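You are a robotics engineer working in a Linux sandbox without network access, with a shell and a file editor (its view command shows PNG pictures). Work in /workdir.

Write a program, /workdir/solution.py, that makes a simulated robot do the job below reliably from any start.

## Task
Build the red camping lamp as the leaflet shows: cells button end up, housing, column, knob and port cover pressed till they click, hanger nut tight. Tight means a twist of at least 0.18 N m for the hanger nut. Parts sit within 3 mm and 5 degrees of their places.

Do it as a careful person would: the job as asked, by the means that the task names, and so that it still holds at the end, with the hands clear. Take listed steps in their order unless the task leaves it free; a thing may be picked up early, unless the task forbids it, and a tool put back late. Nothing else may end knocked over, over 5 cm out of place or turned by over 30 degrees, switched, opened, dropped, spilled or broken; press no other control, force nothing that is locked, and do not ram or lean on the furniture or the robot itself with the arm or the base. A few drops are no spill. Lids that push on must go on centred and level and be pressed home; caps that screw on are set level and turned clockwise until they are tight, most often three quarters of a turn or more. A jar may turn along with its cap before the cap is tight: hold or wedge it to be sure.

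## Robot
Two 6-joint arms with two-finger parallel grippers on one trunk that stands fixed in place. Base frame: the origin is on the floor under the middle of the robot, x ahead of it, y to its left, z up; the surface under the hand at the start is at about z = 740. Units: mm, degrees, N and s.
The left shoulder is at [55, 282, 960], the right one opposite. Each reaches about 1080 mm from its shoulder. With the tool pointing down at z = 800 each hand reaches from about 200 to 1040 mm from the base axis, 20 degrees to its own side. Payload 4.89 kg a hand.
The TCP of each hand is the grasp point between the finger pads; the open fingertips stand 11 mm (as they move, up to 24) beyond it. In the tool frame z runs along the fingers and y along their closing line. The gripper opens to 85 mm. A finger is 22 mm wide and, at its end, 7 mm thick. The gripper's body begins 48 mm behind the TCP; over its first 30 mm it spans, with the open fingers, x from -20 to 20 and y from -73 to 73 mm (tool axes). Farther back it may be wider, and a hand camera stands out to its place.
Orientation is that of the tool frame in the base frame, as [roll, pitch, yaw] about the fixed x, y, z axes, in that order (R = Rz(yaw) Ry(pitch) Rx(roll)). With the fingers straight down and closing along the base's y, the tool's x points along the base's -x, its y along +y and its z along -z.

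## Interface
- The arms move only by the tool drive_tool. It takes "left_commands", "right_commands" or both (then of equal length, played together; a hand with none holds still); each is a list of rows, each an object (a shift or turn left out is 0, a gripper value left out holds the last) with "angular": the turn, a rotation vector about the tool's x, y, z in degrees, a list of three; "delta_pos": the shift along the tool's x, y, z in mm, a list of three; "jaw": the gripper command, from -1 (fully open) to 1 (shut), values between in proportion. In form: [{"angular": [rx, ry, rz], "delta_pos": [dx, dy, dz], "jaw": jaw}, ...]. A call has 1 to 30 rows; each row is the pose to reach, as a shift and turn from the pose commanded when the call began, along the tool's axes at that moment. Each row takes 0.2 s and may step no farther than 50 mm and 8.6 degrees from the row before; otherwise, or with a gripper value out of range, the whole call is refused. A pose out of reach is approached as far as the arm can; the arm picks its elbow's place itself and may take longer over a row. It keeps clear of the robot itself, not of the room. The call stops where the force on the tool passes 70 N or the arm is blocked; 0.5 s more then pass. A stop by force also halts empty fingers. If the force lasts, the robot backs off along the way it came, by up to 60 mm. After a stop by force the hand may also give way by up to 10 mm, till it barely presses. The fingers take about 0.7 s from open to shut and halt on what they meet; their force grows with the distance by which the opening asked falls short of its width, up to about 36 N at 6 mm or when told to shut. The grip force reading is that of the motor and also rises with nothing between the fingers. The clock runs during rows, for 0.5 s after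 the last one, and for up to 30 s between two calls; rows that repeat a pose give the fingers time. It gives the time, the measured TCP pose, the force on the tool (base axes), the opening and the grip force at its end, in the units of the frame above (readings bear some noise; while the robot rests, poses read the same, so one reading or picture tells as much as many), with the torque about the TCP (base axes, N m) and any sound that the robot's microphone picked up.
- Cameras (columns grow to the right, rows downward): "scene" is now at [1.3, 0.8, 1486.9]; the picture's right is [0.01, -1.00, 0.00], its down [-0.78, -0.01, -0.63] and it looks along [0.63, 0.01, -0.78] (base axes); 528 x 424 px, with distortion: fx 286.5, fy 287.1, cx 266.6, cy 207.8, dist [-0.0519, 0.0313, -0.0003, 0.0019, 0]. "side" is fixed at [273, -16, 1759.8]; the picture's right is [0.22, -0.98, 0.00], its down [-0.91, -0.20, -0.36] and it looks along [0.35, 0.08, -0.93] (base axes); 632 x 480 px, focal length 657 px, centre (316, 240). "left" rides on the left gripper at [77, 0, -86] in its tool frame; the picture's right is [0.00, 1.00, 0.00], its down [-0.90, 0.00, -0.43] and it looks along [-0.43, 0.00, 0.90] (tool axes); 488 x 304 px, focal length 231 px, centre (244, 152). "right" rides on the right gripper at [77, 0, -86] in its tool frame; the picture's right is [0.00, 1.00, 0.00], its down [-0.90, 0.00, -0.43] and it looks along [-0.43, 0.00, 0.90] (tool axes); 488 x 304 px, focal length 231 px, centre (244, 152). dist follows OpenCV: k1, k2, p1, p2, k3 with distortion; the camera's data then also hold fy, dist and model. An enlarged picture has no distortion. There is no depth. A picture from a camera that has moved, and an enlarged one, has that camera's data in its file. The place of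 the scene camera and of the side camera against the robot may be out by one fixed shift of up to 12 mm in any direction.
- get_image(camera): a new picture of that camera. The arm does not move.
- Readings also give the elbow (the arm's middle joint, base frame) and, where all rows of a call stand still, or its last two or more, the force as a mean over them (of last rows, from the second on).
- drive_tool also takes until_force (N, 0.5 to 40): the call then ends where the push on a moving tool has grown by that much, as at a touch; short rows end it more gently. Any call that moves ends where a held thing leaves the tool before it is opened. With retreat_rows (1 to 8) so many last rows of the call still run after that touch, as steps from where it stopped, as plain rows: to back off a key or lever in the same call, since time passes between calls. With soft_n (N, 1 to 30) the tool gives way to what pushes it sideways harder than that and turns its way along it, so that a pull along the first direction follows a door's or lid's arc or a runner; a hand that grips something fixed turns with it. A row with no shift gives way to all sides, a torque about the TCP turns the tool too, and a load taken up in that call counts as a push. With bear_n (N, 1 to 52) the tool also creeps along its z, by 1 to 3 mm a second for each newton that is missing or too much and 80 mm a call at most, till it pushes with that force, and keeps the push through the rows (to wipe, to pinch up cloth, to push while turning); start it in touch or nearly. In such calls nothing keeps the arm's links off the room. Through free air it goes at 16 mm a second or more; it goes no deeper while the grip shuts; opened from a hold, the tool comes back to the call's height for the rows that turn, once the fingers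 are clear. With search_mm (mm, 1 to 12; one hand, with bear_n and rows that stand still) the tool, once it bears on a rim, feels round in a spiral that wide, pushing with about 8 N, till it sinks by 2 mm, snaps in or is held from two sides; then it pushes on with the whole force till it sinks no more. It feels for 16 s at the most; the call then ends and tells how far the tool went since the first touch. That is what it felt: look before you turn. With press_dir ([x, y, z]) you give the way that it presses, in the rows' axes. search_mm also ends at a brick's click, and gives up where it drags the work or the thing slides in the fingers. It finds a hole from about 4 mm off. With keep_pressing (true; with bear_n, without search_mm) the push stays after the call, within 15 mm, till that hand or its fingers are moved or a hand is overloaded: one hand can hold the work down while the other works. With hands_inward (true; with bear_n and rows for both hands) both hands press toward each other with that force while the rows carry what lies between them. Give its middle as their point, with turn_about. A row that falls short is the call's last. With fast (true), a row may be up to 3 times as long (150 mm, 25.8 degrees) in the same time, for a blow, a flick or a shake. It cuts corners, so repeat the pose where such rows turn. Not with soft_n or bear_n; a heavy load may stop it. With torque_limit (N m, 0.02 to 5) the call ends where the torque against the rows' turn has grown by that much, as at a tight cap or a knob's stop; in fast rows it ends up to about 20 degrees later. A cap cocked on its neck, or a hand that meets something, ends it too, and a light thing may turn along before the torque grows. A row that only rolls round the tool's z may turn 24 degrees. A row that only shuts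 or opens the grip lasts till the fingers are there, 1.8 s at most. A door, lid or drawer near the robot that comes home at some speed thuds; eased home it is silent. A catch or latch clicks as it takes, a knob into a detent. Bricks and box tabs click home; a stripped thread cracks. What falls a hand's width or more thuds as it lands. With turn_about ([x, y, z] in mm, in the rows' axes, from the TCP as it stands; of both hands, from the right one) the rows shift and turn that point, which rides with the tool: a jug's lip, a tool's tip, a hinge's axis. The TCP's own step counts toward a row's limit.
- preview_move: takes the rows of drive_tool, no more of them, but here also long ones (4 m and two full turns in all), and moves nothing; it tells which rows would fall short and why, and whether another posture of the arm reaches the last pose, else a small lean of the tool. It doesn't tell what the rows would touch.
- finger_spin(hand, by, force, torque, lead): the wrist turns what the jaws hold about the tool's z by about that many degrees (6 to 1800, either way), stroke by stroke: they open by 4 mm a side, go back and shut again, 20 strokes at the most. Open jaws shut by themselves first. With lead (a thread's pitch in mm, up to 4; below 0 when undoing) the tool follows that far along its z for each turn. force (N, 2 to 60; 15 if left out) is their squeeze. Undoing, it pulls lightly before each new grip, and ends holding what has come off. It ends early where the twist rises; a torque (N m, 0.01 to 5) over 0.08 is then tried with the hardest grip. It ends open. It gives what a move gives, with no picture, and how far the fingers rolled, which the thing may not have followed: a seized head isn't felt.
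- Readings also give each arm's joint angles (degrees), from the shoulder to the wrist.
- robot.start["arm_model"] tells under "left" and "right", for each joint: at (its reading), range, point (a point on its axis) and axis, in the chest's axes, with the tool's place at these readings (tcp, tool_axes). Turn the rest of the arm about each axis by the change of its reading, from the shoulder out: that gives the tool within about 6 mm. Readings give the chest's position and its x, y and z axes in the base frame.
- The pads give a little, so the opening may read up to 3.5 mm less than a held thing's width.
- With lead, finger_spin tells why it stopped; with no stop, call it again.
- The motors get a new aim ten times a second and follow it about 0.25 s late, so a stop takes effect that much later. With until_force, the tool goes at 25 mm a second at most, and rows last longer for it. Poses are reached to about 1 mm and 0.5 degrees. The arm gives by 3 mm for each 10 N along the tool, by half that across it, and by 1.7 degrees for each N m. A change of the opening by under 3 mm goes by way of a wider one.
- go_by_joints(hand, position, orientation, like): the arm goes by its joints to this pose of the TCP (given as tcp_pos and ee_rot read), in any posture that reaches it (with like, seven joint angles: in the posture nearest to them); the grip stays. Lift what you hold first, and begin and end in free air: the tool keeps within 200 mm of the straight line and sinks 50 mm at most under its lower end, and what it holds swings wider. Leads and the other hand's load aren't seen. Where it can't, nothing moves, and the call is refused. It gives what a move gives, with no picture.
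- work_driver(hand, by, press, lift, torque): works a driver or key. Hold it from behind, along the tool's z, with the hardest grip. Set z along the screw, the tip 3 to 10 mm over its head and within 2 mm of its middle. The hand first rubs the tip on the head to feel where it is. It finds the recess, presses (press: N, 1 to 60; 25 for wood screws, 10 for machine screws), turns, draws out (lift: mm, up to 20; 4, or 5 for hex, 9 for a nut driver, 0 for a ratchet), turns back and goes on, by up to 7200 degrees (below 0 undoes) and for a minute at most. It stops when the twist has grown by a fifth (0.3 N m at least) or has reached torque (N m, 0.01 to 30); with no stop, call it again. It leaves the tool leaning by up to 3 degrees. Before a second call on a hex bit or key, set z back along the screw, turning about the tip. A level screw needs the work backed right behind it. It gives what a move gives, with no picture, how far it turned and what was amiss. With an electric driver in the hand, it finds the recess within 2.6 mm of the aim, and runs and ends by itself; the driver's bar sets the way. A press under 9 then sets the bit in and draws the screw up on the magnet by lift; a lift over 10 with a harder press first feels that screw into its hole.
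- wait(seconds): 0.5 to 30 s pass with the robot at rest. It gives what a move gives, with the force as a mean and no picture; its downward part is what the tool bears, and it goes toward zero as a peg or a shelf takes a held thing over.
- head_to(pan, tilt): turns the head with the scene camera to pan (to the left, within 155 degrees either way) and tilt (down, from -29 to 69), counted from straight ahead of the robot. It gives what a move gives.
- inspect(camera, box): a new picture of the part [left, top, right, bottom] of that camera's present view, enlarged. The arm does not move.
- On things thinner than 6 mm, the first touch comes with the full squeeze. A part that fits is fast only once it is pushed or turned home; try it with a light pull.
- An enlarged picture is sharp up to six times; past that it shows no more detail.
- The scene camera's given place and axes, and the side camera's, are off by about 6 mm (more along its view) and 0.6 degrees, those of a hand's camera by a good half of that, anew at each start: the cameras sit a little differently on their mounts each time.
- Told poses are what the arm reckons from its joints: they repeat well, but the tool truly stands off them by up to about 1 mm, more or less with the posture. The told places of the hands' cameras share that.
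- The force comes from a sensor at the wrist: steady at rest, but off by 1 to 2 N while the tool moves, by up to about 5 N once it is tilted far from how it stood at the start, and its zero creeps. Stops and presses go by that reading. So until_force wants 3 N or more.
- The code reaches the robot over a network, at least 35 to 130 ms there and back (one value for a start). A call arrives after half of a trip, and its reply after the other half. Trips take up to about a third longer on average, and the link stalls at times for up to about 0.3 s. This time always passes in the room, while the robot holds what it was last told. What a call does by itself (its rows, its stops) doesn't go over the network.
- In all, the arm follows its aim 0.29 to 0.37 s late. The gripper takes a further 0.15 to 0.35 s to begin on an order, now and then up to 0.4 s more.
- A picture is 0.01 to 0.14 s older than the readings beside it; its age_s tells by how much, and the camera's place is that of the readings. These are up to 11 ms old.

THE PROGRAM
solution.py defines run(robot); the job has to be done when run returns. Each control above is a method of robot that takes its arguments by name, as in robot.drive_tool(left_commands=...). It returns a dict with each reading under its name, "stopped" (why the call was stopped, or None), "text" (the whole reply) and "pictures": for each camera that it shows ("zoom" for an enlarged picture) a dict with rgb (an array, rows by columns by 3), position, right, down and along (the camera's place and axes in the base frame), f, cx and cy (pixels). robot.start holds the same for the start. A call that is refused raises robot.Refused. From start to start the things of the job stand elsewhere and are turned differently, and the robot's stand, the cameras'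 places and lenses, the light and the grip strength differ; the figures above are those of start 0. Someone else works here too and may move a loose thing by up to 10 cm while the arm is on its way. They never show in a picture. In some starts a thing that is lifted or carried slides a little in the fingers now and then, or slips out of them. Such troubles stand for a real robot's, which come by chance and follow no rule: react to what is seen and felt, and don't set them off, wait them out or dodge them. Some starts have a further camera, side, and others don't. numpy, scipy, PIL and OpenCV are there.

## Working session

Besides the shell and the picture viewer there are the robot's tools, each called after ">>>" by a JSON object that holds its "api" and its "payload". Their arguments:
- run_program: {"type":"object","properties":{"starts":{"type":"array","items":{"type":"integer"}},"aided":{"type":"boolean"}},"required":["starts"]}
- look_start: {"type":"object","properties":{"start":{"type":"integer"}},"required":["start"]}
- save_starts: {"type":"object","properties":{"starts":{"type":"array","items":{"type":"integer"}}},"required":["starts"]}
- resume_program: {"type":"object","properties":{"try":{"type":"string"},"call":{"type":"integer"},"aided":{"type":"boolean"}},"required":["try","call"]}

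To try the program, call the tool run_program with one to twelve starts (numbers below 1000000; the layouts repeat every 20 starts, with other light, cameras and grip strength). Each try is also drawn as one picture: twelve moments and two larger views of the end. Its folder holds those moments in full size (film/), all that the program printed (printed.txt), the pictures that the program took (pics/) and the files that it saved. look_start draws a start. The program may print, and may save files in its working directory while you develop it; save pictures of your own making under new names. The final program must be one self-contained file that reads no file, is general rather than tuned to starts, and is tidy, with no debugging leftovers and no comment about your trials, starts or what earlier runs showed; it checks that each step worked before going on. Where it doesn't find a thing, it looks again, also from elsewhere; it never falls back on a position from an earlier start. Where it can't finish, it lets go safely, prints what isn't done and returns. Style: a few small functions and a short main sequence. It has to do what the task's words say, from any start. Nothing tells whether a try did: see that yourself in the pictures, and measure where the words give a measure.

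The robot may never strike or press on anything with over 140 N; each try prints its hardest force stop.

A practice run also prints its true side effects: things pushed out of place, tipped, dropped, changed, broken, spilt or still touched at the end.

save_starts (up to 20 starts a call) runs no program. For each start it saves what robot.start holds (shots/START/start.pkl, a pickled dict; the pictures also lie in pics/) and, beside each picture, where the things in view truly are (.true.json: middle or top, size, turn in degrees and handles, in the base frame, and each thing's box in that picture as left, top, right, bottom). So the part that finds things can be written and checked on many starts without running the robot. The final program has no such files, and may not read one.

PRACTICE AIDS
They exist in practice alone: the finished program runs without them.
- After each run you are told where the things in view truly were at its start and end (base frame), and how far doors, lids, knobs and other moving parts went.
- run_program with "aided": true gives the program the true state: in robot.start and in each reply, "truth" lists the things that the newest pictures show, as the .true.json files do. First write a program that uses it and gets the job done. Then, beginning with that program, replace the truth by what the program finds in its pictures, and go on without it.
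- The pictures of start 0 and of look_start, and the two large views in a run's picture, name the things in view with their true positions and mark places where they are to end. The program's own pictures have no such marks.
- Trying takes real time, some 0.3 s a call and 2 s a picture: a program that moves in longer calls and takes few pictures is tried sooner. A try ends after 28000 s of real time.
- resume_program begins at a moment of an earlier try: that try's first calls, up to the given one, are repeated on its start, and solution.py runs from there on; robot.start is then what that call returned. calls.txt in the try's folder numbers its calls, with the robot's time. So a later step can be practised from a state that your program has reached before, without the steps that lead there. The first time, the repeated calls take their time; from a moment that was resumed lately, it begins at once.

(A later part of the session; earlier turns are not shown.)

View /workdir/pics/a.png

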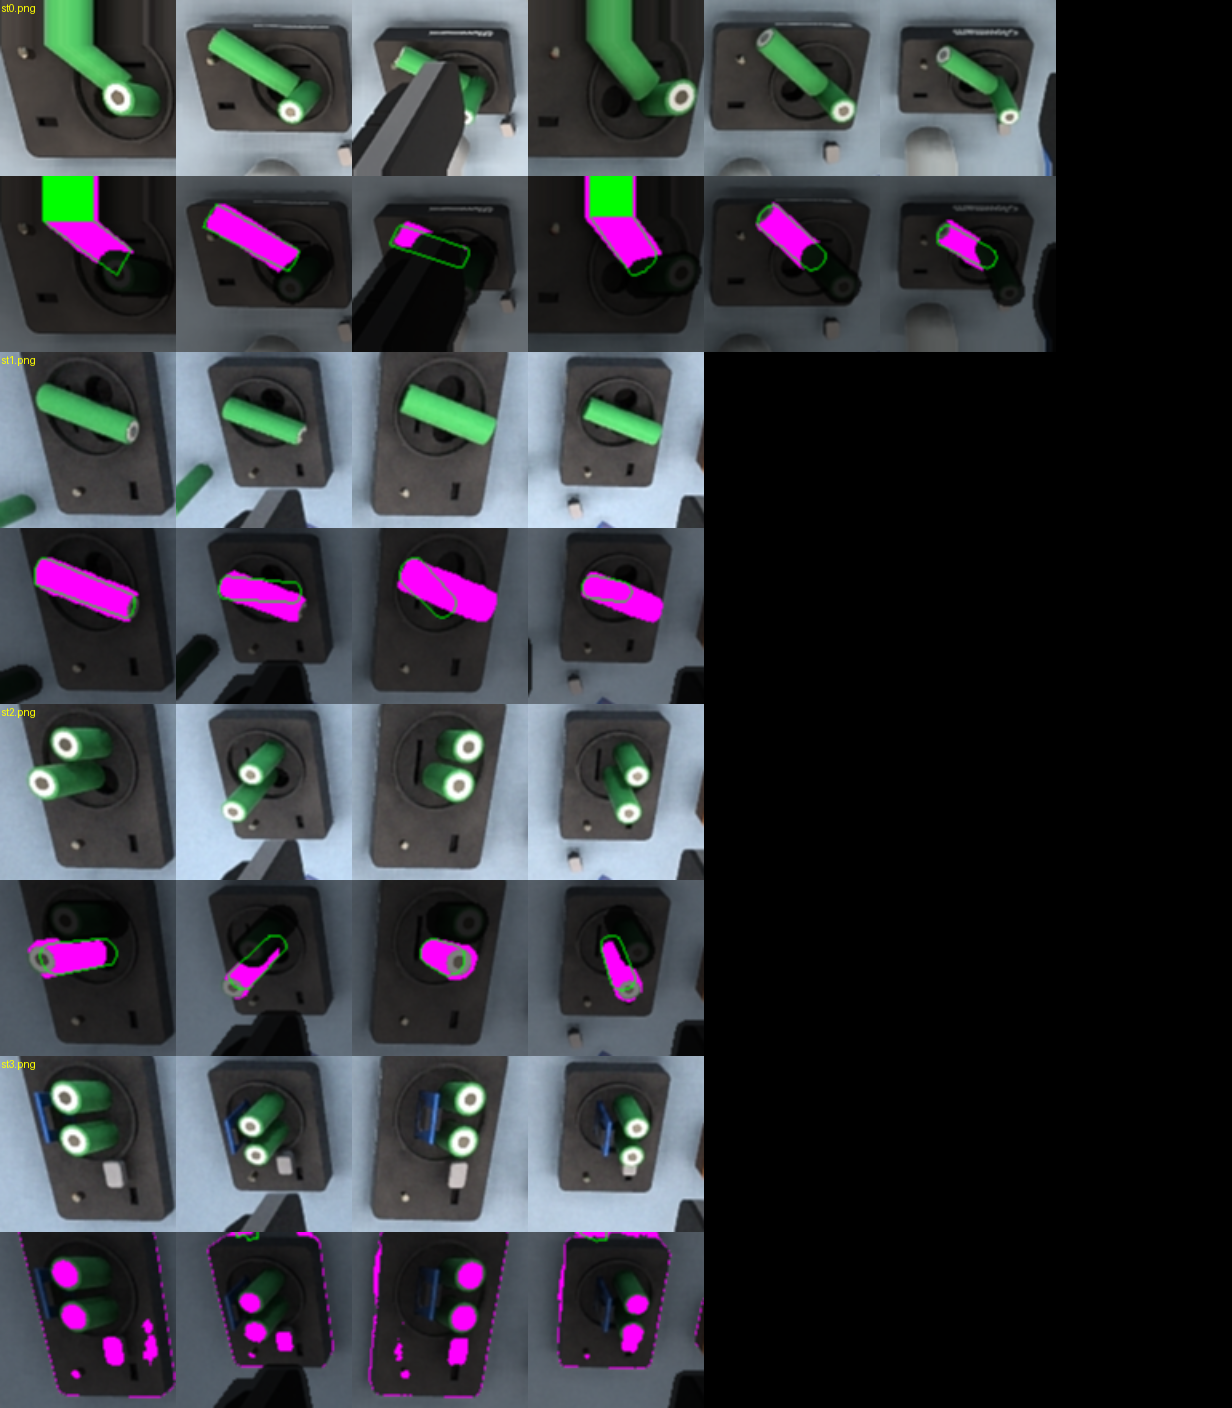

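```bash
cd /workdir; cat mk.sh; wc -l src/*.py; cat src/a_geo.py src/b_parts.py
```

```text
#!/bin/bash
# mk.sh final | mk.sh [experiment.py key=value ...]
if [ "$1" = final ]; then cat src/[a-g]_*.py > solution.py; else
f=${1:-/dev/null}; shift
cat src/[a-g]_*.py src/x_dev.py $f > solution.py
for kv in "$@"; do sed -i "s/__${kv%%=*}__/${kv#*=}/g" solution.py; done; fi
python3 -c "import solution"
  169 src/a_geo.py
  100 src/b_parts.py
  256 src/c_see.py
  214 src/d_hand.py
  110 src/e_bench.py
  361 src/f_steps.py
   88 src/g_main.py
   73 src/x_dev.py
 1371 total
"""Builds the camping lamp. Lengths are in mm, angles in degrees, poses are 4 x 4 matrices."""
from collections import namedtuple
from contextlib import suppress
from dataclasses import dataclass, field
from functools import cached_property, lru_cache, partial
from itertools import product

import cv2
import numpy as np
from numpy.linalg import inv, norm
from scipy.spatial import ConvexHull
from scipy.spatial.transform import Rotation

TABLE = 740.0


class Failed(Exception):
    """A step did not work."""


# ---------------------------------------------------------------- poses and shapes

def pose(shift=(0, 0, 0), turn=(0, 0, 0)):
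    matrix = np.eye(4)
    matrix[:3, :3] = Rotation.from_rotvec(turn, degrees=True).as_matrix()
    matrix[:3, 3] = shift
    return matrix


def level(shift, yaw=0.0):
    return pose(shift, (0, 0, yaw))


def yaws(step, span=360):
    return [level((0, 0, 0), yaw) for yaw in range(0, span, step)]


def top_down(place, yaw=0.0):
    """The pose of a tool that points straight down."""
    return level(place, yaw) @ pose(turn=(0, 180, 0))


def raised(frame, by):
    return pose((0, 0, by)) @ frame


def apply(frame, points):
    return np.asarray(points, float) @ frame[:3, :3].T + frame[:3, 3]


def turn_of(frame):
    return Rotation.from_matrix(frame[:3, :3]).as_rotvec(degrees=True)


def apart(first, second):
    """The distance and the angle between two poses."""
    change = inv(first) @ second
    return np.array([norm(change[:3, 3]), norm(turn_of(change))])


def heading(vector):
    return np.degrees(np.arctan2(vector[1], vector[0]))


def circle(radius, z, x=0.0, y=0.0, corners=40):
    angles = np.arange(corners) * 2 * np.pi / corners
    return np.c_[x + radius * np.cos(angles), y + radius * np.sin(angles), np.full(corners, z)]


def oblong(width, depth, z, x=0.0, y=0.0, rounding=0.0):
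    points = []
    for quarter, (sx, sy) in enumerate([(1, 1), (-1, 1), (-1, -1), (1, -1)]):
        for angle in (quarter + np.linspace(0, 1, 5 if rounding else 1)) * np.pi / 2:
            points.append([x + sx * (width / 2 - rounding) + rounding * np.cos(angle),
                           y + sy * (depth / 2 - rounding) + rounding * np.sin(angle), z])
    return np.array(points)


def cylinder(radius, bottom, top, top_radius=None, **place):
    return circle(radius, bottom, **place), circle(top_radius or radius, top, **place)


def block(width, depth, bottom, top, **place):
    return oblong(width, depth, bottom, **place), oblong(width, depth, top, **place)


def upright(outline):
    """Stands a level outline up in the x-z plane: y becomes z and z becomes -y."""
    return apply(pose(turn=(90, 0, 0)), outline)


class Shape:
    """Convex solids, each between two outlines, and further outlines that show on them."""

    def __init__(self, solids, marks=()):
        self.solids, self.marks = list(solids), list(marks)
        self.outlines = [line for solid in self.solids for line in solid] + self.marks
        self.corners = np.vstack([np.vstack(solid) for solid in self.solids])
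        self.size = np.ptp(self.corners, axis=0).max()
        self.planes = [np.unique(ConvexHull(np.vstack(solid)).equations.round(4), axis=0)
                       for solid in self.solids]

    @cached_property
    def points(self):
        """Points along all edges."""
        lines = [(line, np.roll(line, -1, 0)) for line in self.outlines] + self.solids
        return np.vstack([np.linspace(start, end, int(norm(end - start, axis=1).max() / 6) + 2).reshape(-1, 3)
                          for start, end in lines])

    def joined(self, other, at):
        return Shape(self.solids + [[apply(at, line) for line in solid] for solid in other.solids],
                     self.marks + [apply(at, line) for line in other.marks])

    def distance(self, points):
        """How far each point lies outside the shape, at the least."""
        return np.min([(points @ p[:, :3].T + p[:, 3]).max(1) for p in self.planes], axis=0)

    def hides(self, points, eye, margin=-0.15):
        """Which points lie behind or inside the shape, seen from the eye."""
        hidden = np.zeros(len(points), bool)
        for planes in self.planes:
            rate = (eye - points) @ planes[:, :3].T + 1e-9
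            meets = (margin - points @ planes[:, :3].T - planes[:, 3]) / rate
            enters, leaves = np.where(rate < 0, meets, 0), np.where(rate > 0, meets, 1)
            hidden |= enters.max(1).clip(0) < leaves.min(1)
        return hidden

    def edges(self, eye, step):
        """Points on the edges that the eye sees, and the edges' directions there."""
        starts, ends = list(self.outlines), [np.roll(line, -1, 0) for line in self.outlines]
        for low, high in self.solids:
            facing = (np.cross(np.roll(low, -1, 0) - low, high - low) * (eye - low)).sum(1) > 0
            border = facing != np.roll(facing, 1)
            starts.append(low[border])
            ends.append(high[border])
        starts = np.vstack(starts)
        spans = np.vstack(ends) - starts
        lengths = norm(spans, axis=1)
        total = np.r_[0, lengths.cumsum()]
        along = np.arange(step / 2, total[-1], step)
        index = np.searchsorted(total, along) - 1
        ways = spans[index] / lengths[index, None]
        points = starts[index] + ways * (along - total[index])[:, None]
        seen = ~self.hides(points, eye)
        return points[seen], ways[seen]


def crowding(shape, at, others, room=15.0):
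    """A cost for coming nearer to the others (shapes with poses) than this; infinite where they touch."""
    cost = 0.0
    corners = apply(at, shape.corners)
    for other, frame in others:
        box = apply(frame, other.corners)
        if max((box.min(0) - corners.max(0)).max(), (corners.min(0) - box.max(0)).max()) < room:
            gap = min(room, other.distance(apply(inv(frame) @ at, shape.points)).min(),
                      shape.distance(apply(inv(at) @ frame, other.points)).min())
            cost += (room / gap - 1) if gap > 1 else np.inf
    return cost


def best(rated):
    """Of pairs of a rating and a value, the one with the highest rating."""
    return max(rated, key=lambda pair: pair[0])


def cheapest(options, cost):
    """The option with the least cost, or None if all costs are infinite."""
    return best([(-np.inf, None)] + [(-cost(option), option) for option in options])[1]

# ---------------------------------------------------------------- the things on the table
# Each shape has its origin under its middle and z up, as it stands in the finished lamp.

AXIS = -18.0
ROUND = 15
THREAD, PITCH, TIGHT = 5.7, 1.0, 0.18  # the nut's way down, the way for each turn, and the twist in N m
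LEAFLET = Shape([(oblong(420, 193, 0), oblong(420, 4, 265))])
CELL_STAND = Shape([block(200, 50, 0, 21)])
COLUMN_STAND = Shape([block(50, 50, 0, 15)])
BASE = Shape([block(120, 86, 3, 25, rounding=7), cylinder(2.9, 25, 35, x=40, y=-20, corners=16)],
             [circle(33.5, 32, AXIS), circle(9.65, 25, AXIS - 12.5, 7), circle(9.65, 25, AXIS + 12.5, 7),
              oblong(30.7, 2.6, 25, AXIS, -14.4), oblong(12.7, 5.15, 25, 40, 20)])
CELL = Shape([cylinder(9.15, 0.5, 64.3)], [circle(7.3, 65), circle(3.7, 65.5)])
BOARD = Shape([block(30, 1.8, 0, 56), block(14, 9.8, 39, 53)],
              [upright(oblong(8, 10, 2.9, -7, 28)), upright(oblong(7, 6, 2.9, 6.5, 28))]
              + [upright(oblong(2.4, 7.4, 0.95, x, 4)) for x in np.arange(-11, 12, 4.4)])
COVER = Shape([block(11.8, 4.4, 0, 7.5), block(18, 12, 7.8, 16, rounding=2.6)],
              [oblong(16, 10, 17, rounding=1.6)])
KNOB = Shape([cylinder(10.5, 0, 14.5)], [circle(9, 16), circle(3.2, 0)])
HOUSING = Shape([cylinder(29, 0, 65)], [circle(27.6, 65)])
COLUMN = Shape([cylinder(5.9, 0, 9), cylinder(8.95, 9, 84.2), cylinder(2.9, 84.2, 104.5, corners=16)],
               [circle(8.2, 85)])
RING = Shape([cylinder(18, 0, 12)], [circle(9.75, 0), circle(9.75, 12)])
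CONE = Shape([cylinder(21, 0, 8), cylinder(21, 8, 19, 12.5)], [circle(9.8, 0), circle(9.8, 19)])
DIFFUSER = Shape([cylinder(26, 0, 74)], [circle(23.4, 0), circle(23.4, 74)])
HOOD = Shape([cylinder(29, 0, 8), cylinder(29, 8, 12, 10)], [circle(4.6, 0), circle(3.7, 12)])
NUT = Shape([cylinder(14.05, 0, 12, corners=12), [upright(line) for line in cylinder(12, -3, 3, y=25.5)]],
            [upright(circle(8, side, y=25.5)) for side in (-3, 3)])

# Blueness, greenness and brightness, as logarithms against the table's.
COLOURS = {"dark": (-0.15, -0.02, -1.1), "pale": (-0.2, -0.01, -0.05), "green": (0.05, 0.4, -0.3),
           "blue": (0.55, -0.03, -0.4), "red": (-1.2, -0.45, -0.9), "yellow": (-1.3, 0.4, 0.1),
           "brown": (-1.0, 0.03, -0.5)}
PALE, WARM = 1, (4, 5, 6)

# How a thing may rest: its turn from upright, and how high over the table.
STANDS, OVERTURNED, LIES = ((0, 0, 0), 0), ((180, 0, 0), 0), ((90, 0, 0), 0)
ON_END, IN_STAND, FRONT_UP, FRONT_DOWN = ((0, 90, 0), 0), ((0, 0, 0), 7), ((-84, 0, 0), 0), ((84, 0, 0), 0)


@dataclass(eq=False)
class Thing:
    name: str
    shape: Shape
    colours: tuple
    symmetry: int  # the least turn about its z after which it looks the same
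    rests: tuple  # the likeliest first
    at: np.ndarray = field(default=None, init=False)

    @property
    def corners(self):
        return apply(self.at, self.shape.corners)

    @property
    def middle(self):
        return (self.corners.min(0) + self.corners.max(0)) / 2

    def ways_to_rest(self):
        """For each rest, its odds and its poses at all yaws, with the middle over the origin."""
        for turn, height in self.rests:
            corners = apply(pose(turn=turn), self.shape.corners)
            low, high = corners.min(0), corners.max(0)
            rest = pose((*-(low + high)[:2] / 2, TABLE + height - min(0, low[2])), turn)
            odds = 1.3 if (turn, height) == self.rests[0] else 1
            yield odds, [at @ rest for at in yaws(15, self.symmetry if abs(rest[2, 2]) > 0.9 else 360)]


@dataclass(eq=False)
class Part(Thing):
    seat: tuple  # where its origin belongs on the base
    entry: float  # how far over its seat it first meets the lamp
    grip: float  # how far over its origin the fingertips hold it for mounting
    clicks: bool = False
    touched: bool = False
    astray: bool = False  # it has fallen on or against something

    @property
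    def turns(self):
        """The turns about its z in which it can be gripped and mounted."""
        return yaws(ROUND if self.shape is NUT else self.symmetry)


def parts_in_order():
    """The parts in the order of the leaflet."""
    tumbles = (STANDS, OVERTURNED, LIES)
    return [
        Part("first cell", CELL, ("green",), ROUND, tumbles, (AXIS - 12.5, 7, 5.5), 19.5, 48),
        Part("second cell", CELL, ("green",), ROUND, tumbles, (AXIS + 12.5, 7, 5.5), 19.5, 48),
        Part("board", BOARD, ("blue",), 360, (FRONT_UP, FRONT_DOWN), (AXIS, -14.4, 9.5), 15.5, 40),
        Part("port cover", COVER, ("pale", "dark"), 180, (*tumbles, ON_END), (40, 20, 19), 6, 10, clicks=True),
        Part("knob", KNOB, ("yellow",), ROUND, tumbles, (40, -20, 26), 10, 8, clicks=True),
        Part("housing", HOUSING, ("red",), ROUND, tumbles, (AXIS, 0, 26.3), 48, 42, clicks=True),
        Part("column", COLUMN, ("pale",), ROUND, (IN_STAND, STANDS, LIES), (AXIS, 0, 77.3), 9, 58, clicks=True),
        Part("ring", RING, ("dark",), ROUND, (STANDS, LIES), (AXIS, 0, 86.2), 96, 4),
        Part("cone", CONE, ("pale", "dark"), ROUND, (STANDS, OVERTURNED), (AXIS, 0, 98.2), 84, 2),
        Part("diffuser", DIFFUSER, ("pale", "dark"), ROUND, (STANDS, LIES), (AXIS, 0, 86.2), 96, 52),
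        Part("hood", HOOD, ("red",), ROUND, (STANDS, OVERTURNED), (AXIS, 0, 161), 21, 2),
        Part("nut", NUT, ("dark",), 180, (STANDS, LIES, ON_END), (AXIS, 0, 178.8), 4, 3),
    ]
```

```bash
cd /workdir; cat src/c_see.py
```

```text
# ---------------------------------------------------------------- measuring in pictures

class View:
    """A picture, the pose of its camera, and the shapes (with poses) that stand in its way."""

    def __init__(self, picture, camera, blockers=()):
        self.camera, self.blockers, self.clear = camera, list(blockers), None
        self.rgb = picture["rgb"].astype(np.float32)
        self.smooth = cv2.GaussianBlur(self.rgb, (0, 0), 0.8)
        self.size = np.array(self.rgb.shape[1::-1])
        self.focal, self.centre = picture["f"], np.array([picture["cx"], picture["cy"]]) - 0.5

    def project(self, points, frame=np.eye(4)):
        local = apply(inv(self.camera) @ frame, points)
        return local[..., :2] / local[..., 2:].clip(1) * self.focal + self.centre

    def scale(self, point):
        """Pixels for each mm at this point."""
        return self.focal / apply(inv(self.camera), point)[2]

    def on_level(self, pixels, height):
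        """The points at this height that show in these pixels."""
        eye, rays = self.camera[:3, 3], (pixels - self.centre) / self.focal @ self.camera[:3, :2].T + self.camera[:3, 2]
        return eye + rays * (height - eye[2]) / rays[..., 2:]

    def covered(self, groups, at=np.eye(4), margin=0):
        """The mask of the pixels that these groups of points enclose."""
        mask = np.zeros(self.size[::-1], np.uint8)
        for points in groups:
            outline = cv2.convexHull((self.project(points, at).clip(-9e3, 9e3) * 8).astype(np.int32))
            cv2.fillConvexPoly(mask, outline, 1, shift=3)
            if margin:
                cv2.polylines(mask, [outline], True, 1, round(2 * margin), shift=3)
        return mask

    def silhouette(self, shape, at, margin=0):
        return self.covered(map(np.vstack, shape.solids), at, margin)

    def table_points(self):
        bare = cv2.erode((self.colours < 0).astype(np.uint8), np.ones((13, 13)))
        return self.on_level(4 * np.argwhere(bare[::4, ::4])[:, ::-1], TABLE)

    def begin_search(self, table, blockers=()):
        """Clears the pixels between these points of the table, except for the blockers'."""
        ahead = table[apply(inv(self.camera), table)[:, 2] > 100]
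        self.clear = self.covered([ahead] if len(ahead) else [])
        for blocker in (*self.blockers, *blockers):
            self.block(*blocker)

    def block(self, shape, at):
        self.clear &= ~self.silhouette(shape, at, 3)

    @cached_property
    def colours(self):
        """For each pixel the index of its colour, or -1 for the table and the pale fringes of warm colours."""
        red, green, blue = np.log(self.smooth + 4).transpose(2, 0, 1)
        tones = np.dstack([blue - red, green - (red + blue) / 2, green])
        table = (np.abs(tones - (0.21, 0.02, 5.0)) < (0.14, 0.05, 0.6)).all(2)
        usual = np.median(tones[table], axis=0) if table.any() else np.array([0.2, 0.02, 5.0])
        table &= (np.abs(tones - usual) < (0.06, 0.04, 0.5)).all(2)
        blurred = cv2.blur(np.dstack([(tones - usual) * table[..., None], table]).astype(np.float32), (41, 41))
        tones -= usual + blurred[..., :3] / (blurred[..., 3:] + 0.02)
        plain = ((tones > (-0.07, -0.06, -0.36)) & (tones < (0.12, 0.06, 0.2))).all(2)
        misfit = [(((tones - tone) * (1, 2.5, 0.6)) ** 2).sum(2) for tone in COLOURS.values()]
        index = np.argmin(misfit, axis=0)
        warm = cv2.dilate(np.isin(index, WARM).astype(np.uint8), np.ones((5, 5))) > 0
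        return np.where(plain | warm & (index == PALE), -1, index)

    def showing(self, colours):
        wanted = np.array([name in colours for name in COLOURS] + [False], np.uint8)
        return wanted[self.colours] & self.clear

    def edges(self, shape, at):
        """The shape's edge points that show in the picture, their pixels and the normals there."""
        eye = self.camera[:3, 3]
        step = 4 / self.scale(apply(at, shape.corners.mean(0)))
        points, ways = shape.edges(apply(inv(at), eye), step)
        pixels = self.project(points, at)
        seen = ((pixels > 4) & (pixels < self.size - 5)).all(1)
        for blocker, frame in self.blockers:
            seen &= ~blocker.hides(apply(inv(frame) @ at, points), apply(inv(frame), eye), 0.4)
        normals = (self.project(points + 0.1 * ways, at) - pixels)[:, ::-1] * [1, -1]
        normals /= norm(normals, axis=1, keepdims=True) + 1e-9
        return points[seen], pixels[seen], normals[seen]

    def find_edges(self, pixels, normals, reach):
        """How far along each normal the picture has an edge, and how strong that is."""
        offsets = np.arange(-reach - 2, reach + 2.1, 0.5)
        lines = pixels[:, None] + offsets[:, None] * normals[:, None]
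        aside = (normals[:, ::-1] * [1.5, -1.5])[:, None]
        profile = sum(sampled(self.smooth, lines + side * aside) for side in (-1, 0, 1)) / 3
        slope = norm(profile[:, 4:] - profile[:, :-4], axis=2) / 2
        before, here, after, offsets = slope[:, :-2], slope[:, 1:-1], slope[:, 2:], offsets[3:-3]
        merit = ((here >= before) & (here > after)) * np.sqrt(here) * np.exp(-(offsets / reach) ** 2)
        best = np.arange(len(pixels)), merit.argmax(1)
        bend = np.minimum(before - 2 * here + after, -1e-6)
        return (offsets + 0.25 * (before - after) / bend)[best], here[best] * (merit[best] > 0)


def sampled(image, pixels):
    return cv2.remap(image, pixels.astype(np.float32), None, cv2.INTER_LINEAR,
                     borderMode=cv2.BORDER_REPLICATE)


def varied(at, pivot, change):
    """The pose after a shift and turn along the pivot frame's axes."""
    return pivot @ pose(change[:3], change[3:]) @ inv(pivot) @ at


def grid(x=(0,), y=(0,), z=(0,), rx=(0,), ry=(0,), rz=(0,)):
    """All changes of a pose that are made of these shifts and turns."""
    return np.array(list(product(x, y, z, rx, ry, rz)), float)


def coarse_fit(view, shape, at, pivot, changes, blur):
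    """Of these changes of the pose, the one that lays the shape's edges best on the picture's."""
    points, _, normals = view.edges(shape, at)
    if len(points) < 10:
        return np.zeros(6)
    points, normals = (part[::len(part) // 150 + 1] for part in (points, normals))
    sigma = max(1.0, blur * view.scale(apply(at, points.mean(0))))
    image = cv2.GaussianBlur(view.rgb, (0, 0), sigma)
    turns = Rotation.from_rotvec(changes[:, 3:], degrees=True).as_matrix()
    pixels = view.project(apply(inv(pivot) @ at, points) @ turns.transpose(0, 2, 1) + changes[:, None, :3], pivot)
    slope = norm(sampled(image, pixels + sigma * normals) - sampled(image, pixels - sigma * normals), axis=2)
    return changes[np.minimum(slope, 30).sum(1).argmax()]


Fit = namedtuple("Fit", "at share merit")


def fit(view, shape, at, pivot, spread, change=None, reaches=(1.5, 1.0, 0.6, 0.4, 0.3)):
    """Lays the shape's edges on the picture's. The spread tells how far the pose may be off,
    along and about the pivot's axes. Gives the pose, the share of edge points that were found,
    and by how many those outnumber the others."""
    spread = np.maximum(spread, 1e-3)
    change = np.zeros(6) if change is None else change.copy()
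    for reach in reaches:
        now = varied(at, pivot, change)
        points, pixels, normals = view.edges(shape, now)
        if len(points) < 10:
            return Fit(at, 0.0, -np.inf)
        scale = view.scale(apply(now, points.mean(0)))
        found, strength = view.find_edges(pixels, normals, max(2, round(reach * scale)))
        rates = np.array([((view.project(points, varied(at, pivot, change + 0.01 * axis)) - pixels)
                           * normals).sum(1) / 0.01 for axis in np.eye(6)]).T
        trust = np.clip((strength - 2) / 8, 0, 1) * min(1, 30 / len(points)) / (0.3 + 0.03 * scale) ** 2
        step = np.zeros(6)
        for _ in range(6):
            weights = trust / (1 + ((found - rates @ step) / max(0.6, reach * scale / 3)) ** 2)
            prior = 1 / (spread ** 2 + ((change + step) / 3) ** 2)
            step = np.linalg.solve(rates.T @ (rates * weights[:, None]) + np.diag(prior),
                                   rates.T @ (found * weights) - prior * change)
        change += step
    met = (np.abs(found - rates @ step) < max(1.0, 0.25 * scale)) & (strength > 2.5)
    return Fit(varied(at, pivot, change), met.mean(), (2 * met - 1).sum())


# ---------------------------------------------------------------- finding things

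def matches(view, thing):
    """For each patch of the thing's colours and each way it may rest: the rest's odds and a pose."""
    mask = cv2.morphologyEx(view.showing(thing.colours), cv2.MORPH_CLOSE, np.ones((5, 5)))
    for outline in cv2.findContours(mask, cv2.RETR_EXTERNAL, cv2.CHAIN_APPROX_SIMPLE)[0]:
        if cv2.contourArea(outline) < 20:
            continue
        patch = cv2.drawContours(np.zeros_like(mask), [outline], 0, 1, -1) & view.clear
        for odds, poses in thing.ways_to_rest():
            overlap, at = best(covering(view, thing.shape, at, patch) for at in poses)
            if overlap > 0.3:
                yield odds, at


def covering(view, shape, at, patch):
    """Slides the shape over the table till it covers the patch. Gives their overlap and the pose."""
    def middle(mask):
        moments = cv2.moments(mask, True)
        return view.on_level(np.array([moments["m10"], moments["m01"]]) / max(1, moments["m00"]), height)

    height = TABLE + min(30, np.ptp(apply(at, shape.corners)[:, 2]) / 2)
    aim = middle(patch)
    at = pose((*aim[:2], 0)) @ at
    for _ in range(4):
        mask = view.silhouette(shape, at) & view.clear
        overlap = cv2.countNonZero(mask & patch) / max(1, cv2.countNonZero(mask | patch))
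        shift = aim - middle(mask)
        if overlap < 0.1 or norm(shift) < 1.5:
            break
        at = pose(shift) @ at
    return overlap, at


def likeness(views, masks, shape, at):
    """How well the masks fill the shape's silhouettes and stay out of a band round them, up to 1.
    Being hidden, or in few views, counts a little against it."""
    counts = [(0, 40, 0, 0, 40)]
    for view, mask in zip(views, masks):
        whole = view.silhouette(shape, at)
        if cv2.countNonZero(whole):
            band = view.silhouette(shape, at, 6 * view.scale(at[:3, 3])) & view.clear & ~whole
            counts.append([cv2.countNonZero(part) for part in (whole & mask, whole & view.clear, whole, band & mask, band)])
    filled, shown, whole, spilt, band = np.sum(counts, axis=0)
    return filled / (0.8 * shown + 0.2 * whole + 0.5 * whole / max(1, len(counts) - 1)) - spilt / band


def climb(rate, shape, at, axes):
    """Shifts and turns the shape along these of the six axes while its rating grows. Gives the rating and the pose."""
    score, step = rate(at), shape.size / 6
    while step > 1:
        pivot = pose(apply(at, shape.corners).mean(0))
        changes = np.diag([step] * 3 + [150 * step / shape.size] * 3)[axes]
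        rival, moved = best((rate(moved), moved) for moved in (varied(at, pivot, c) for c in (*changes, *-changes)))
        score, at, step = (rival, moved, step) if rival > score else (score, at, step / 2)
    return score, at


def find(views, thing):
    """The pose on the table in which the thing fits its colours in all views best, or None, after its rating."""
    rate = partial(likeness, views, [view.showing(thing.colours) for view in views], thing.shape)
    guesses = sorted((match for view in views for match in matches(view, thing)),
                     key=lambda match: -match[0] * rate(match[1]))
    climbed = [(odds, *climb(rate, thing.shape, at, [0, 1, 5])) for odds, at in guesses[:4]]
    return best([(0.2, None)] + [(odds * score, at) for odds, score, at in climbed])


def find_astray(views, part, table):
    """The same at any height and turn, round the point over the table that most views show in the part's colour."""
    masks = [view.showing(part.colours[:1]) for view in views]
    low, high = table.min(0), table.max(0)
    points = np.moveaxis(np.mgrid[low[0]:high[0]:6, low[1]:high[1]:6, TABLE + 6:TABLE + 200:6], 0, -1)
    points = points.reshape(len(points), -1, 3)
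    votes = sum(sampled(np.pad(cv2.GaussianBlur(mask.astype(np.float32), (0, 0), part.shape.size / 10), 1),
                        view.project(points) + 1) for view, mask in zip(views, masks))
    place, centred = points.reshape(-1, 3)[votes.argmax()], pose(-part.shape.corners.mean(0))
    rate = partial(likeness, views, masks, part.shape)
    turns = Rotation.create_group("I").as_rotvec(degrees=True)
    guesses = sorted((pose(place, turn) @ centred for turn in turns), key=rate)
    return best(climb(rate, part.shape, at, range(6)) for at in guesses[-4:])


def settle(view, shape, at, reach, yaw):
    """Fits a shape that rests on the table within so many mm and degrees of this pose."""
    pivot = pose(apply(at, shape.corners).mean(0))
    step = max(0.7, reach / 10)
    shifts = np.arange(-reach, reach + 0.1, step)
    change = coarse_fit(view, shape, at, pivot, grid(shifts, shifts, rz=np.linspace(-yaw, yaw, 5)), 0.6 * step)
    return fit(view, shape, at, pivot, (reach, reach, 0.2, 0, 0, yaw), change, (2 * step, step, 0.6, 0.4, 0.3))


def recognise(view, thing):
    """Of all ways in which the thing may rest near its expected place, the one that fits best."""
    place = pose((*thing.middle[:2], 0))
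    fits = [(odds, settle(view, thing.shape, place @ at, 8, 6 * (len(poses) > 1)))
            for odds, poses in thing.ways_to_rest() for at in poses]
    return best((odds * found.merit, found) for odds, found in fits)[1]
```

```bash
cd /workdir; cat src/d_hand.py src/e_bench.py
```

```text
# ---------------------------------------------------------------- the hands

CLEARANCE = 9.0  # by how much the open fingers are wider than a part
CAMERA = pose((77, 0, -86), (0, -25.57, 0)) @ pose(turn=(0, 0, 90))


def tip(opening):
    """How far the fingertips stand beyond the TCP."""
    return np.sqrt(57.5 ** 2 - (opening / 2 - 5.65) ** 2) - 33.65


def pads(opening):
    outline = np.vstack([oblong(22, 37.4, 0, rounding=5)[:10], oblong(22, 37.4, 0)[2:]])
    faces = [(-opening / 2 - 6.7, -opening / 2 - 0.1), (opening / 2 + 0.1, opening / 2 + 6.7)]
    return Shape([[upright(outline + [0, tip(opening) - 18.7, face]) for face in pair] for pair in faces])


@lru_cache(None)
def fingers(opening):
    """The pads with what carries them."""
    backs = [block(15, 8, -50, tip(opening) - 5, y=side * (opening / 2 + 10)) for side in (-1, 1)]
    links = [block(36, 36, -60, tip(opening) - 38, y=side * (opening / 2 + 18)) for side in (-1, 1)]
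    return Shape(pads(opening).solids + backs + links)


@lru_cache(None)
def gripper(opening):
    """The whole hand, with its camera and the wrist."""
    return Shape(fingers(opening).solids + [block(40, 146, -78, -48), block(152, 76, -150, -70, x=19),
                                            cylinder(48, -300, -150, corners=12)])


def axes_of(picture):
    frame = pose(picture["position"])
    frame[:3, :3] = Rotation.from_matrix(np.c_[picture["right"], picture["down"], picture["along"]]).as_matrix()
    return frame


def between(start, end, step):
    """Poses from after the start to the end, at most so many mm and 8 degrees apart."""
    change = inv(start) @ end
    shift, turn = change[:3, 3], turn_of(change)
    count = int(max(norm(shift) / step, norm(turn) / 8)) + 1
    return [start @ pose(shift * k / count, turn * k / count) for k in range(1, count + 1)]


def jaw_for(opening):
    return float(np.clip(1 - (opening + 0.3) / 42.6, -1, 1)) if opening else 1.0


class Hand:
    def __init__(self, robot, name):
        self.robot, self.name = robot, name
        self.side = 1 if name == "left" else -1
        self.shoulder = np.add(robot.start["chest position"], robot.start["arm_model"][name]["point"][0])
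        self.home = top_down((400, 430 * self.side, 1000))
        self.edge = -565  # of the table on the right, where a wall stands; the survey measures it
        self.mount = CAMERA
        self.part = self.hold = self.width = None
        self.read(robot.start, top_down((0, 0, 0)))

    def read(self, reply, aim):
        """Takes in the readings. Their angles are coarse, so the aim's turn counts where they agree."""
        self.reply = reply
        self.tool = pose(reply[self.name + "_tcp_pos"])
        self.tool[:3, :3] = Rotation.from_euler("xyz", reply[self.name + "_ee_rot"], degrees=True).as_matrix()
        if norm(turn_of(inv(aim) @ self.tool)) < 0.8:
            self.tool[:3, :3] = aim[:3, :3]
        self.opening = reply[self.name + "_opening"]
        self.force = np.array(reply[self.name + "_wrist_force"])
        self.twist = abs(reply[self.name + "_moment"][2])
        return reply

    @property
    def held(self):
        """The pose of the part in the hand."""
        return self.tool @ self.hold

    @property
    def bulk(self):
        """The shape of the hand with what it holds."""
        shape = gripper(round(self.opening))
        return shape.joined(self.part.shape, self.hold) if self.part else shape

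    @property
    def roll(self):
        return self.posture(self.tool)[2]

    def posture(self, tool):
        """For a pose of the tool: the forearm's end, the sine of the wrist's bend and the last joint's angle."""
        wrist = apply(tool, (0, 0, -242)) - self.shoulder
        heading = np.arctan2(wrist[1], wrist[0]) + self.side * np.arcsin(min(1, 133 / norm(wrist[:2])))
        across = np.array([-np.sin(heading), np.cos(heading), 0])
        link = np.cross(tool[:3, 2], across)
        forearm = self.shoulder + wrist + self.side * 133 * across - 100 * link / norm(link)
        return forearm, norm(link), np.degrees(np.arctan2(link @ tool[:3, 1], -link @ tool[:3, 0]))

    def reaches(self, tool):
        forearm, bend, roll = self.posture(tool)
        return 220 < norm(forearm - self.shoulder) < 805 and bend > 0.4 and abs(roll) < 170

    def effort(self, tool):
        """A cost for the turn of the last joint to this pose; infinite out of reach or near the wall."""
        forearm, _, roll = self.posture(tool)
        rightmost = min(forearm[1] - 40, apply(tool, gripper(85).corners)[:, 1].min())
        if rightmost < self.edge or not self.reaches(tool):
            return np.inf
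        return abs(roll) / 150 + abs(roll - self.roll) / 300

    def swing(self, start, end):
        """Poses from the start to the end, along which the last joint turns evenly."""
        first, last = self.posture(start)[2], self.posture(end)[2]
        count = int(max(norm(end[:3, 3] - start[:3, 3]) / 44, abs(last - first) / 6.5,
                        norm(end[:3, 2] - start[:3, 2]) * 13)) + 1
        path = [start]
        for share in np.arange(1, count + 1) / count:
            mixed = start + share * (end - start)
            lean = Rotation.align_vectors([mixed[:3, 2]], [path[-1][:3, 2]])[0]
            tool = pose(mixed[:3, 3])
            tool[:3, :3] = lean.as_matrix() @ path[-1][:3, :3]
            path.append(tool @ level((0, 0, 0), first + share * (last - first) - self.posture(tool)[2]))
        return path[1:]

    def drive(self, rows, aim=None, **options):
        try:
            reply = self.robot.drive_tool(**{self.name + "_commands": rows}, **options)
        except self.robot.Refused as refusal:
            raise Failed(refusal) from None
        self.read(reply, self.tool if aim is None else aim)
        if self.part and self.opening < max(self.width - 5, 0.7):
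            part, self.part = self.part, None
            self.set_opening(self.width + CLEARANCE)
            raise Failed(f"the {part.name} slipped out")
        return reply

    def move(self, *goals, step=45, opening=None, **options):
        """Goes through these poses in straight lines. Only a limit among the options may stop it."""
        path = [self.tool]
        for goal in goals:
            path += between(path[-1], goal, step)
        path = path[1:] + [path[-1]]
        jaw = {} if opening is None else {"jaw": jaw_for(opening)}
        origin = self.tool
        for first in range(0, len(path), 20):
            changes = [inv(origin) @ goal for goal in path[first:first + 20]]
            rows = [{"delta_pos": list(change[:3, 3]), "angular": list(turn_of(change)), **jaw} for change in changes]
            origin = origin @ changes[-1]
            if self.drive(rows, origin, **options)["stopped"]:
                if options:
                    return
                raise Failed(self.reply["stopped"])

    def feel(self, goal):
        """Goes slowly to the goal or to a touch."""
        self.move(goal, step=4, until_force=4)

    def press(self, force, **options):
        """Pushes along the fingers. Tells whether something clicked."""
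        return "snap" in self.drive([{}] * 6, bear_n=force, **options)["text"]

    def spin(self, angle):
        """Turns the last joint alone."""
        self.drive([{"angular": [0, 0, turned]} for turned in np.linspace(0, angle, int(abs(angle) / 23) + 2)])

    def set_opening(self, opening):
        self.drive([{"jaw": jaw_for(opening)}])

    def take(self, part, at, width):
        """Shuts the fingers on the part at this pose."""
        self.set_opening(0)
        if self.opening < 1 or abs(self.opening + 1 - width) > 3 and not part.astray:
            self.set_opening(width + CLEARANCE)
            raise Failed(f"the fingers missed the {part.name}")
        self.part, self.hold, self.width = part, inv(self.tool) @ at, self.opening
        part.touched, part.astray = True, False

    def let_go(self, height, width=0):
        """Opens the fingers a little over their hold or this width, and lifts their tips to this height."""
        self.part, slack = None, max(0, self.force[2]) / 2  # a push leaves the aim deeper than the tool
        self.set_opening(max(self.opening, width) + CLEARANCE)
        lowest = apply(self.tool, pads(self.opening).corners)[:, 2].min()
        self.move(raised(self.tool, max(0, height - lowest) + slack), step=20)

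    def picture(self, box):
        """An enlarged picture from the hand's camera, in which the fingers and their load are in the way."""
        picture = self.robot.inspect(camera=self.name, box=[int(side) for side in box])["pictures"]["zoom"]
        self.tool[:3, :3] = axes_of(picture)[:3, :3] @ CAMERA[:3, :3].T
        load = [(self.part.shape, self.held)] if self.part else []
        return View(picture, self.tool @ self.mount, [(fingers(round(self.opening, 1)), self.tool.copy())] + load)

    def look(self, points, margin, blockers=()):
        """A picture of these points and a margin round them."""
        local = apply(inv(self.tool @ self.mount), points)
        pixels = local[:, :2] / local[:, 2:].clip(20) * 231 + [244, 152]
        border = 231 * margin / local[:, 2].clip(20).min()
        view = self.picture([*(pixels.min(0) - border).clip(0, [448, 264]),
                             *(pixels.max(0) + border).clip(40, [488, 304])])
        view.blockers += blockers
        return view

    def calibrate(self):
        """Finds how the camera truly sits on the hand, from the open fingers in its picture."""
        shape, self.mount = pads(self.opening), CAMERA
        for reach in (9, 1):
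            view = self.look(apply(self.tool, shape.corners), reach + 5)
            view.blockers.clear()
            shifts = range(-reach, reach + 1)
            changes = [coarse_fit(view, shape, self.tool, view.camera, grid(shifts, shifts, [2 * z]), 0.5) for z in shifts]
            fits = [fit(view, shape, self.tool, view.camera, (4, 4, 4, 0.3, 0.3, 0.3), change) for change in changes]
            share, seen = best((found.share, found.at) for found in fits)
            self.mount = inv(seen) @ view.camera
        if share < 0.6:
            raise Failed(f"the {self.name} camera doesn't see its fingers")

# ---------------------------------------------------------------- the table

class Bench:
    """The two hands, and what is known of the things on the table."""

    def __init__(self, robot):
        self.hands = Hand(robot, "left"), Hand(robot, "right")
        self.leaflet = Thing("leaflet", LEAFLET, ("pale", "dark", "red"), 180, (STANDS,))
        self.lamp = Thing("base", BASE, ("dark",), 360, (STANDS,))
        self.parts = parts_in_order()
        # In the order of the search: what is large or plain in colour comes first, and the first cell after its twin.
        self.things = [self.leaflet, self.lamp, Thing("cell stand", CELL_STAND, ("brown",), 180, (STANDS,)),
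                       *sorted(self.parts[::-1], key=lambda part: (part.shape is CONE or part.shape is COVER, -part.shape.size)),
                       Thing("column stand", COLUMN_STAND, ("brown",), 90, (STANDS,))]

    def other(self, hand):
        return self.hands[hand is self.hands[0]]

    def holder(self, part):
        return next((hand for hand in self.hands if hand.part is part), None)

    def obstacles(self, *but):
        return [(thing.shape, thing.at) for thing in self.things
                if thing.at is not None and thing not in but and not self.holder(thing)]

    def overhead(self, hand, tool, shape):
        """The tool's pose when lifted over all but the leaflet, and drawn in as far as the reach requires."""
        top = max([TABLE + 110] + [apply(at, other.corners)[:, 2].max() for other, at in self.obstacles(self.leaflet)])
        tool = raised(tool, max(0, top + 25 - apply(tool, shape.corners)[:, 2].min()))
        inward = (hand.shoulder - tool[:3, 3]) * [1, 1, 0]
        poses = [pose(inward * pull / norm(inward)) @ tool for pull in range(0, 200, 20)]
        return next(filter(hand.reaches, poses), tool)

    def travel(self, hand, goal, opening=None):
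        """Goes up, across and down to the goal, well clear of everything."""
        shape, other = hand.bulk, self.other(hand)
        obstacles = self.obstacles() + [(other.bulk, other.tool)]
        start, end = self.overhead(hand, hand.tool, shape), self.overhead(hand, goal, shape)
        detours = [top_down((x, y * hand.side, max(start[2, 3], end[2, 3]))) for x, y in ((480, 150), (600, 400))]
        routes = [hand.swing(start, end)] + [hand.swing(start, via) + hand.swing(via, end) for via in detours]
        route = cheapest(routes, lambda route: sum(
            0.05 + crowding(shape, tool, obstacles, 22) if hand.reaches(tool) else np.inf for tool in route))
        if route is None:
            raise Failed(f"the {hand.name} hand finds no free way")
        hand.move(start, *route, goal, opening=opening)

    def park(self, hand):
        if apart(hand.tool, hand.home)[0] > 20:
            self.travel(hand, hand.home)

    def visit(self, hand, goal, opening=None):
        """Travels to the goal with the other hand out of the way."""
        self.park(self.other(hand))
        self.travel(hand, goal, opening)

    def sweep(self, yaw):
        """Pictures of the whole table from high up."""
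        views = []
        for hand in self.hands:
            for x, y in ((470, 385), (620, 385), (760, 385), (760, 130), (620, 130), (470, 130)):
                station = top_down((x, y * hand.side, 1040), yaw)
                if hand.reaches(station):
                    self.visit(hand, station, None if hand.part else 85)
                    views.append(hand.picture((50, 0, 438, 242)))
        return views

    def survey(self, views, part):
        """Finds the things in these pictures of the table. If the part has been handled, it may have gone astray."""
        table = np.vstack([view.table_points() for view in views])
        for hand in self.hands:
            hand.edge = min(hand.edge, np.percentile(table[:, 1], 0.5))
        for view in views:
            view.begin_search(table)
        scores = {thing: self.spot(views, thing) for thing in self.things if not self.holder(thing)}
        part.astray = False
        if part.touched and scores.get(part, 1) < 0.7 and self.lamp.at is not None:
            for view in views:
                view.begin_search(table, self.alike(part))
            score, at = find_astray(views, part, table)
            if score > scores[part] + 0.1:
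                part.at, part.astray = at, True

    def spot(self, views, thing):
        """Finds the thing, and keeps others from being sought in its place. Gives its rating."""
        score, thing.at = find(views, thing)
        if thing.at is not None:
            for view in views:
                view.block(thing.shape, thing.at)
        return score

    def alike(self, part):
        """The shapes and poses of the other things and the lamp's pieces that show the part's colour."""
        pieces = [(BASE, self.lamp.at, ("dark",))] + [(piece.shape, self.lamp.at @ pose(piece.seat), piece.colours)
                                                      for piece in self.parts if piece not in self.things]
        loose = [(thing.shape, thing.at, thing.colours) for thing in self.things if thing not in (part, self.lamp)]
        return [(shape, at) for shape, at, colours in pieces + loose if at is not None and part.colours[0] in colours]

    def examine(self, hand, thing):
        """Finds from close by how the thing rests."""
        found = recognise(hand.look(thing.corners, 14, self.obstacles(thing)), thing)
        if found.share < 0.55:
            raise Failed(f"the {thing.name} is not where it was")
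        thing.at = cheapest([found.at @ turn for turn in yaws(thing.symmetry)], lambda at: apart(at, thing.at)[1])

    def add(self, part):
        """Takes the part as a piece of the lamp."""
        self.things.remove(part)
        self.lamp.shape = self.lamp.shape.joined(part.shape, inv(self.lamp.at) @ part.at)
        self.lamp.colours += part.colours
```

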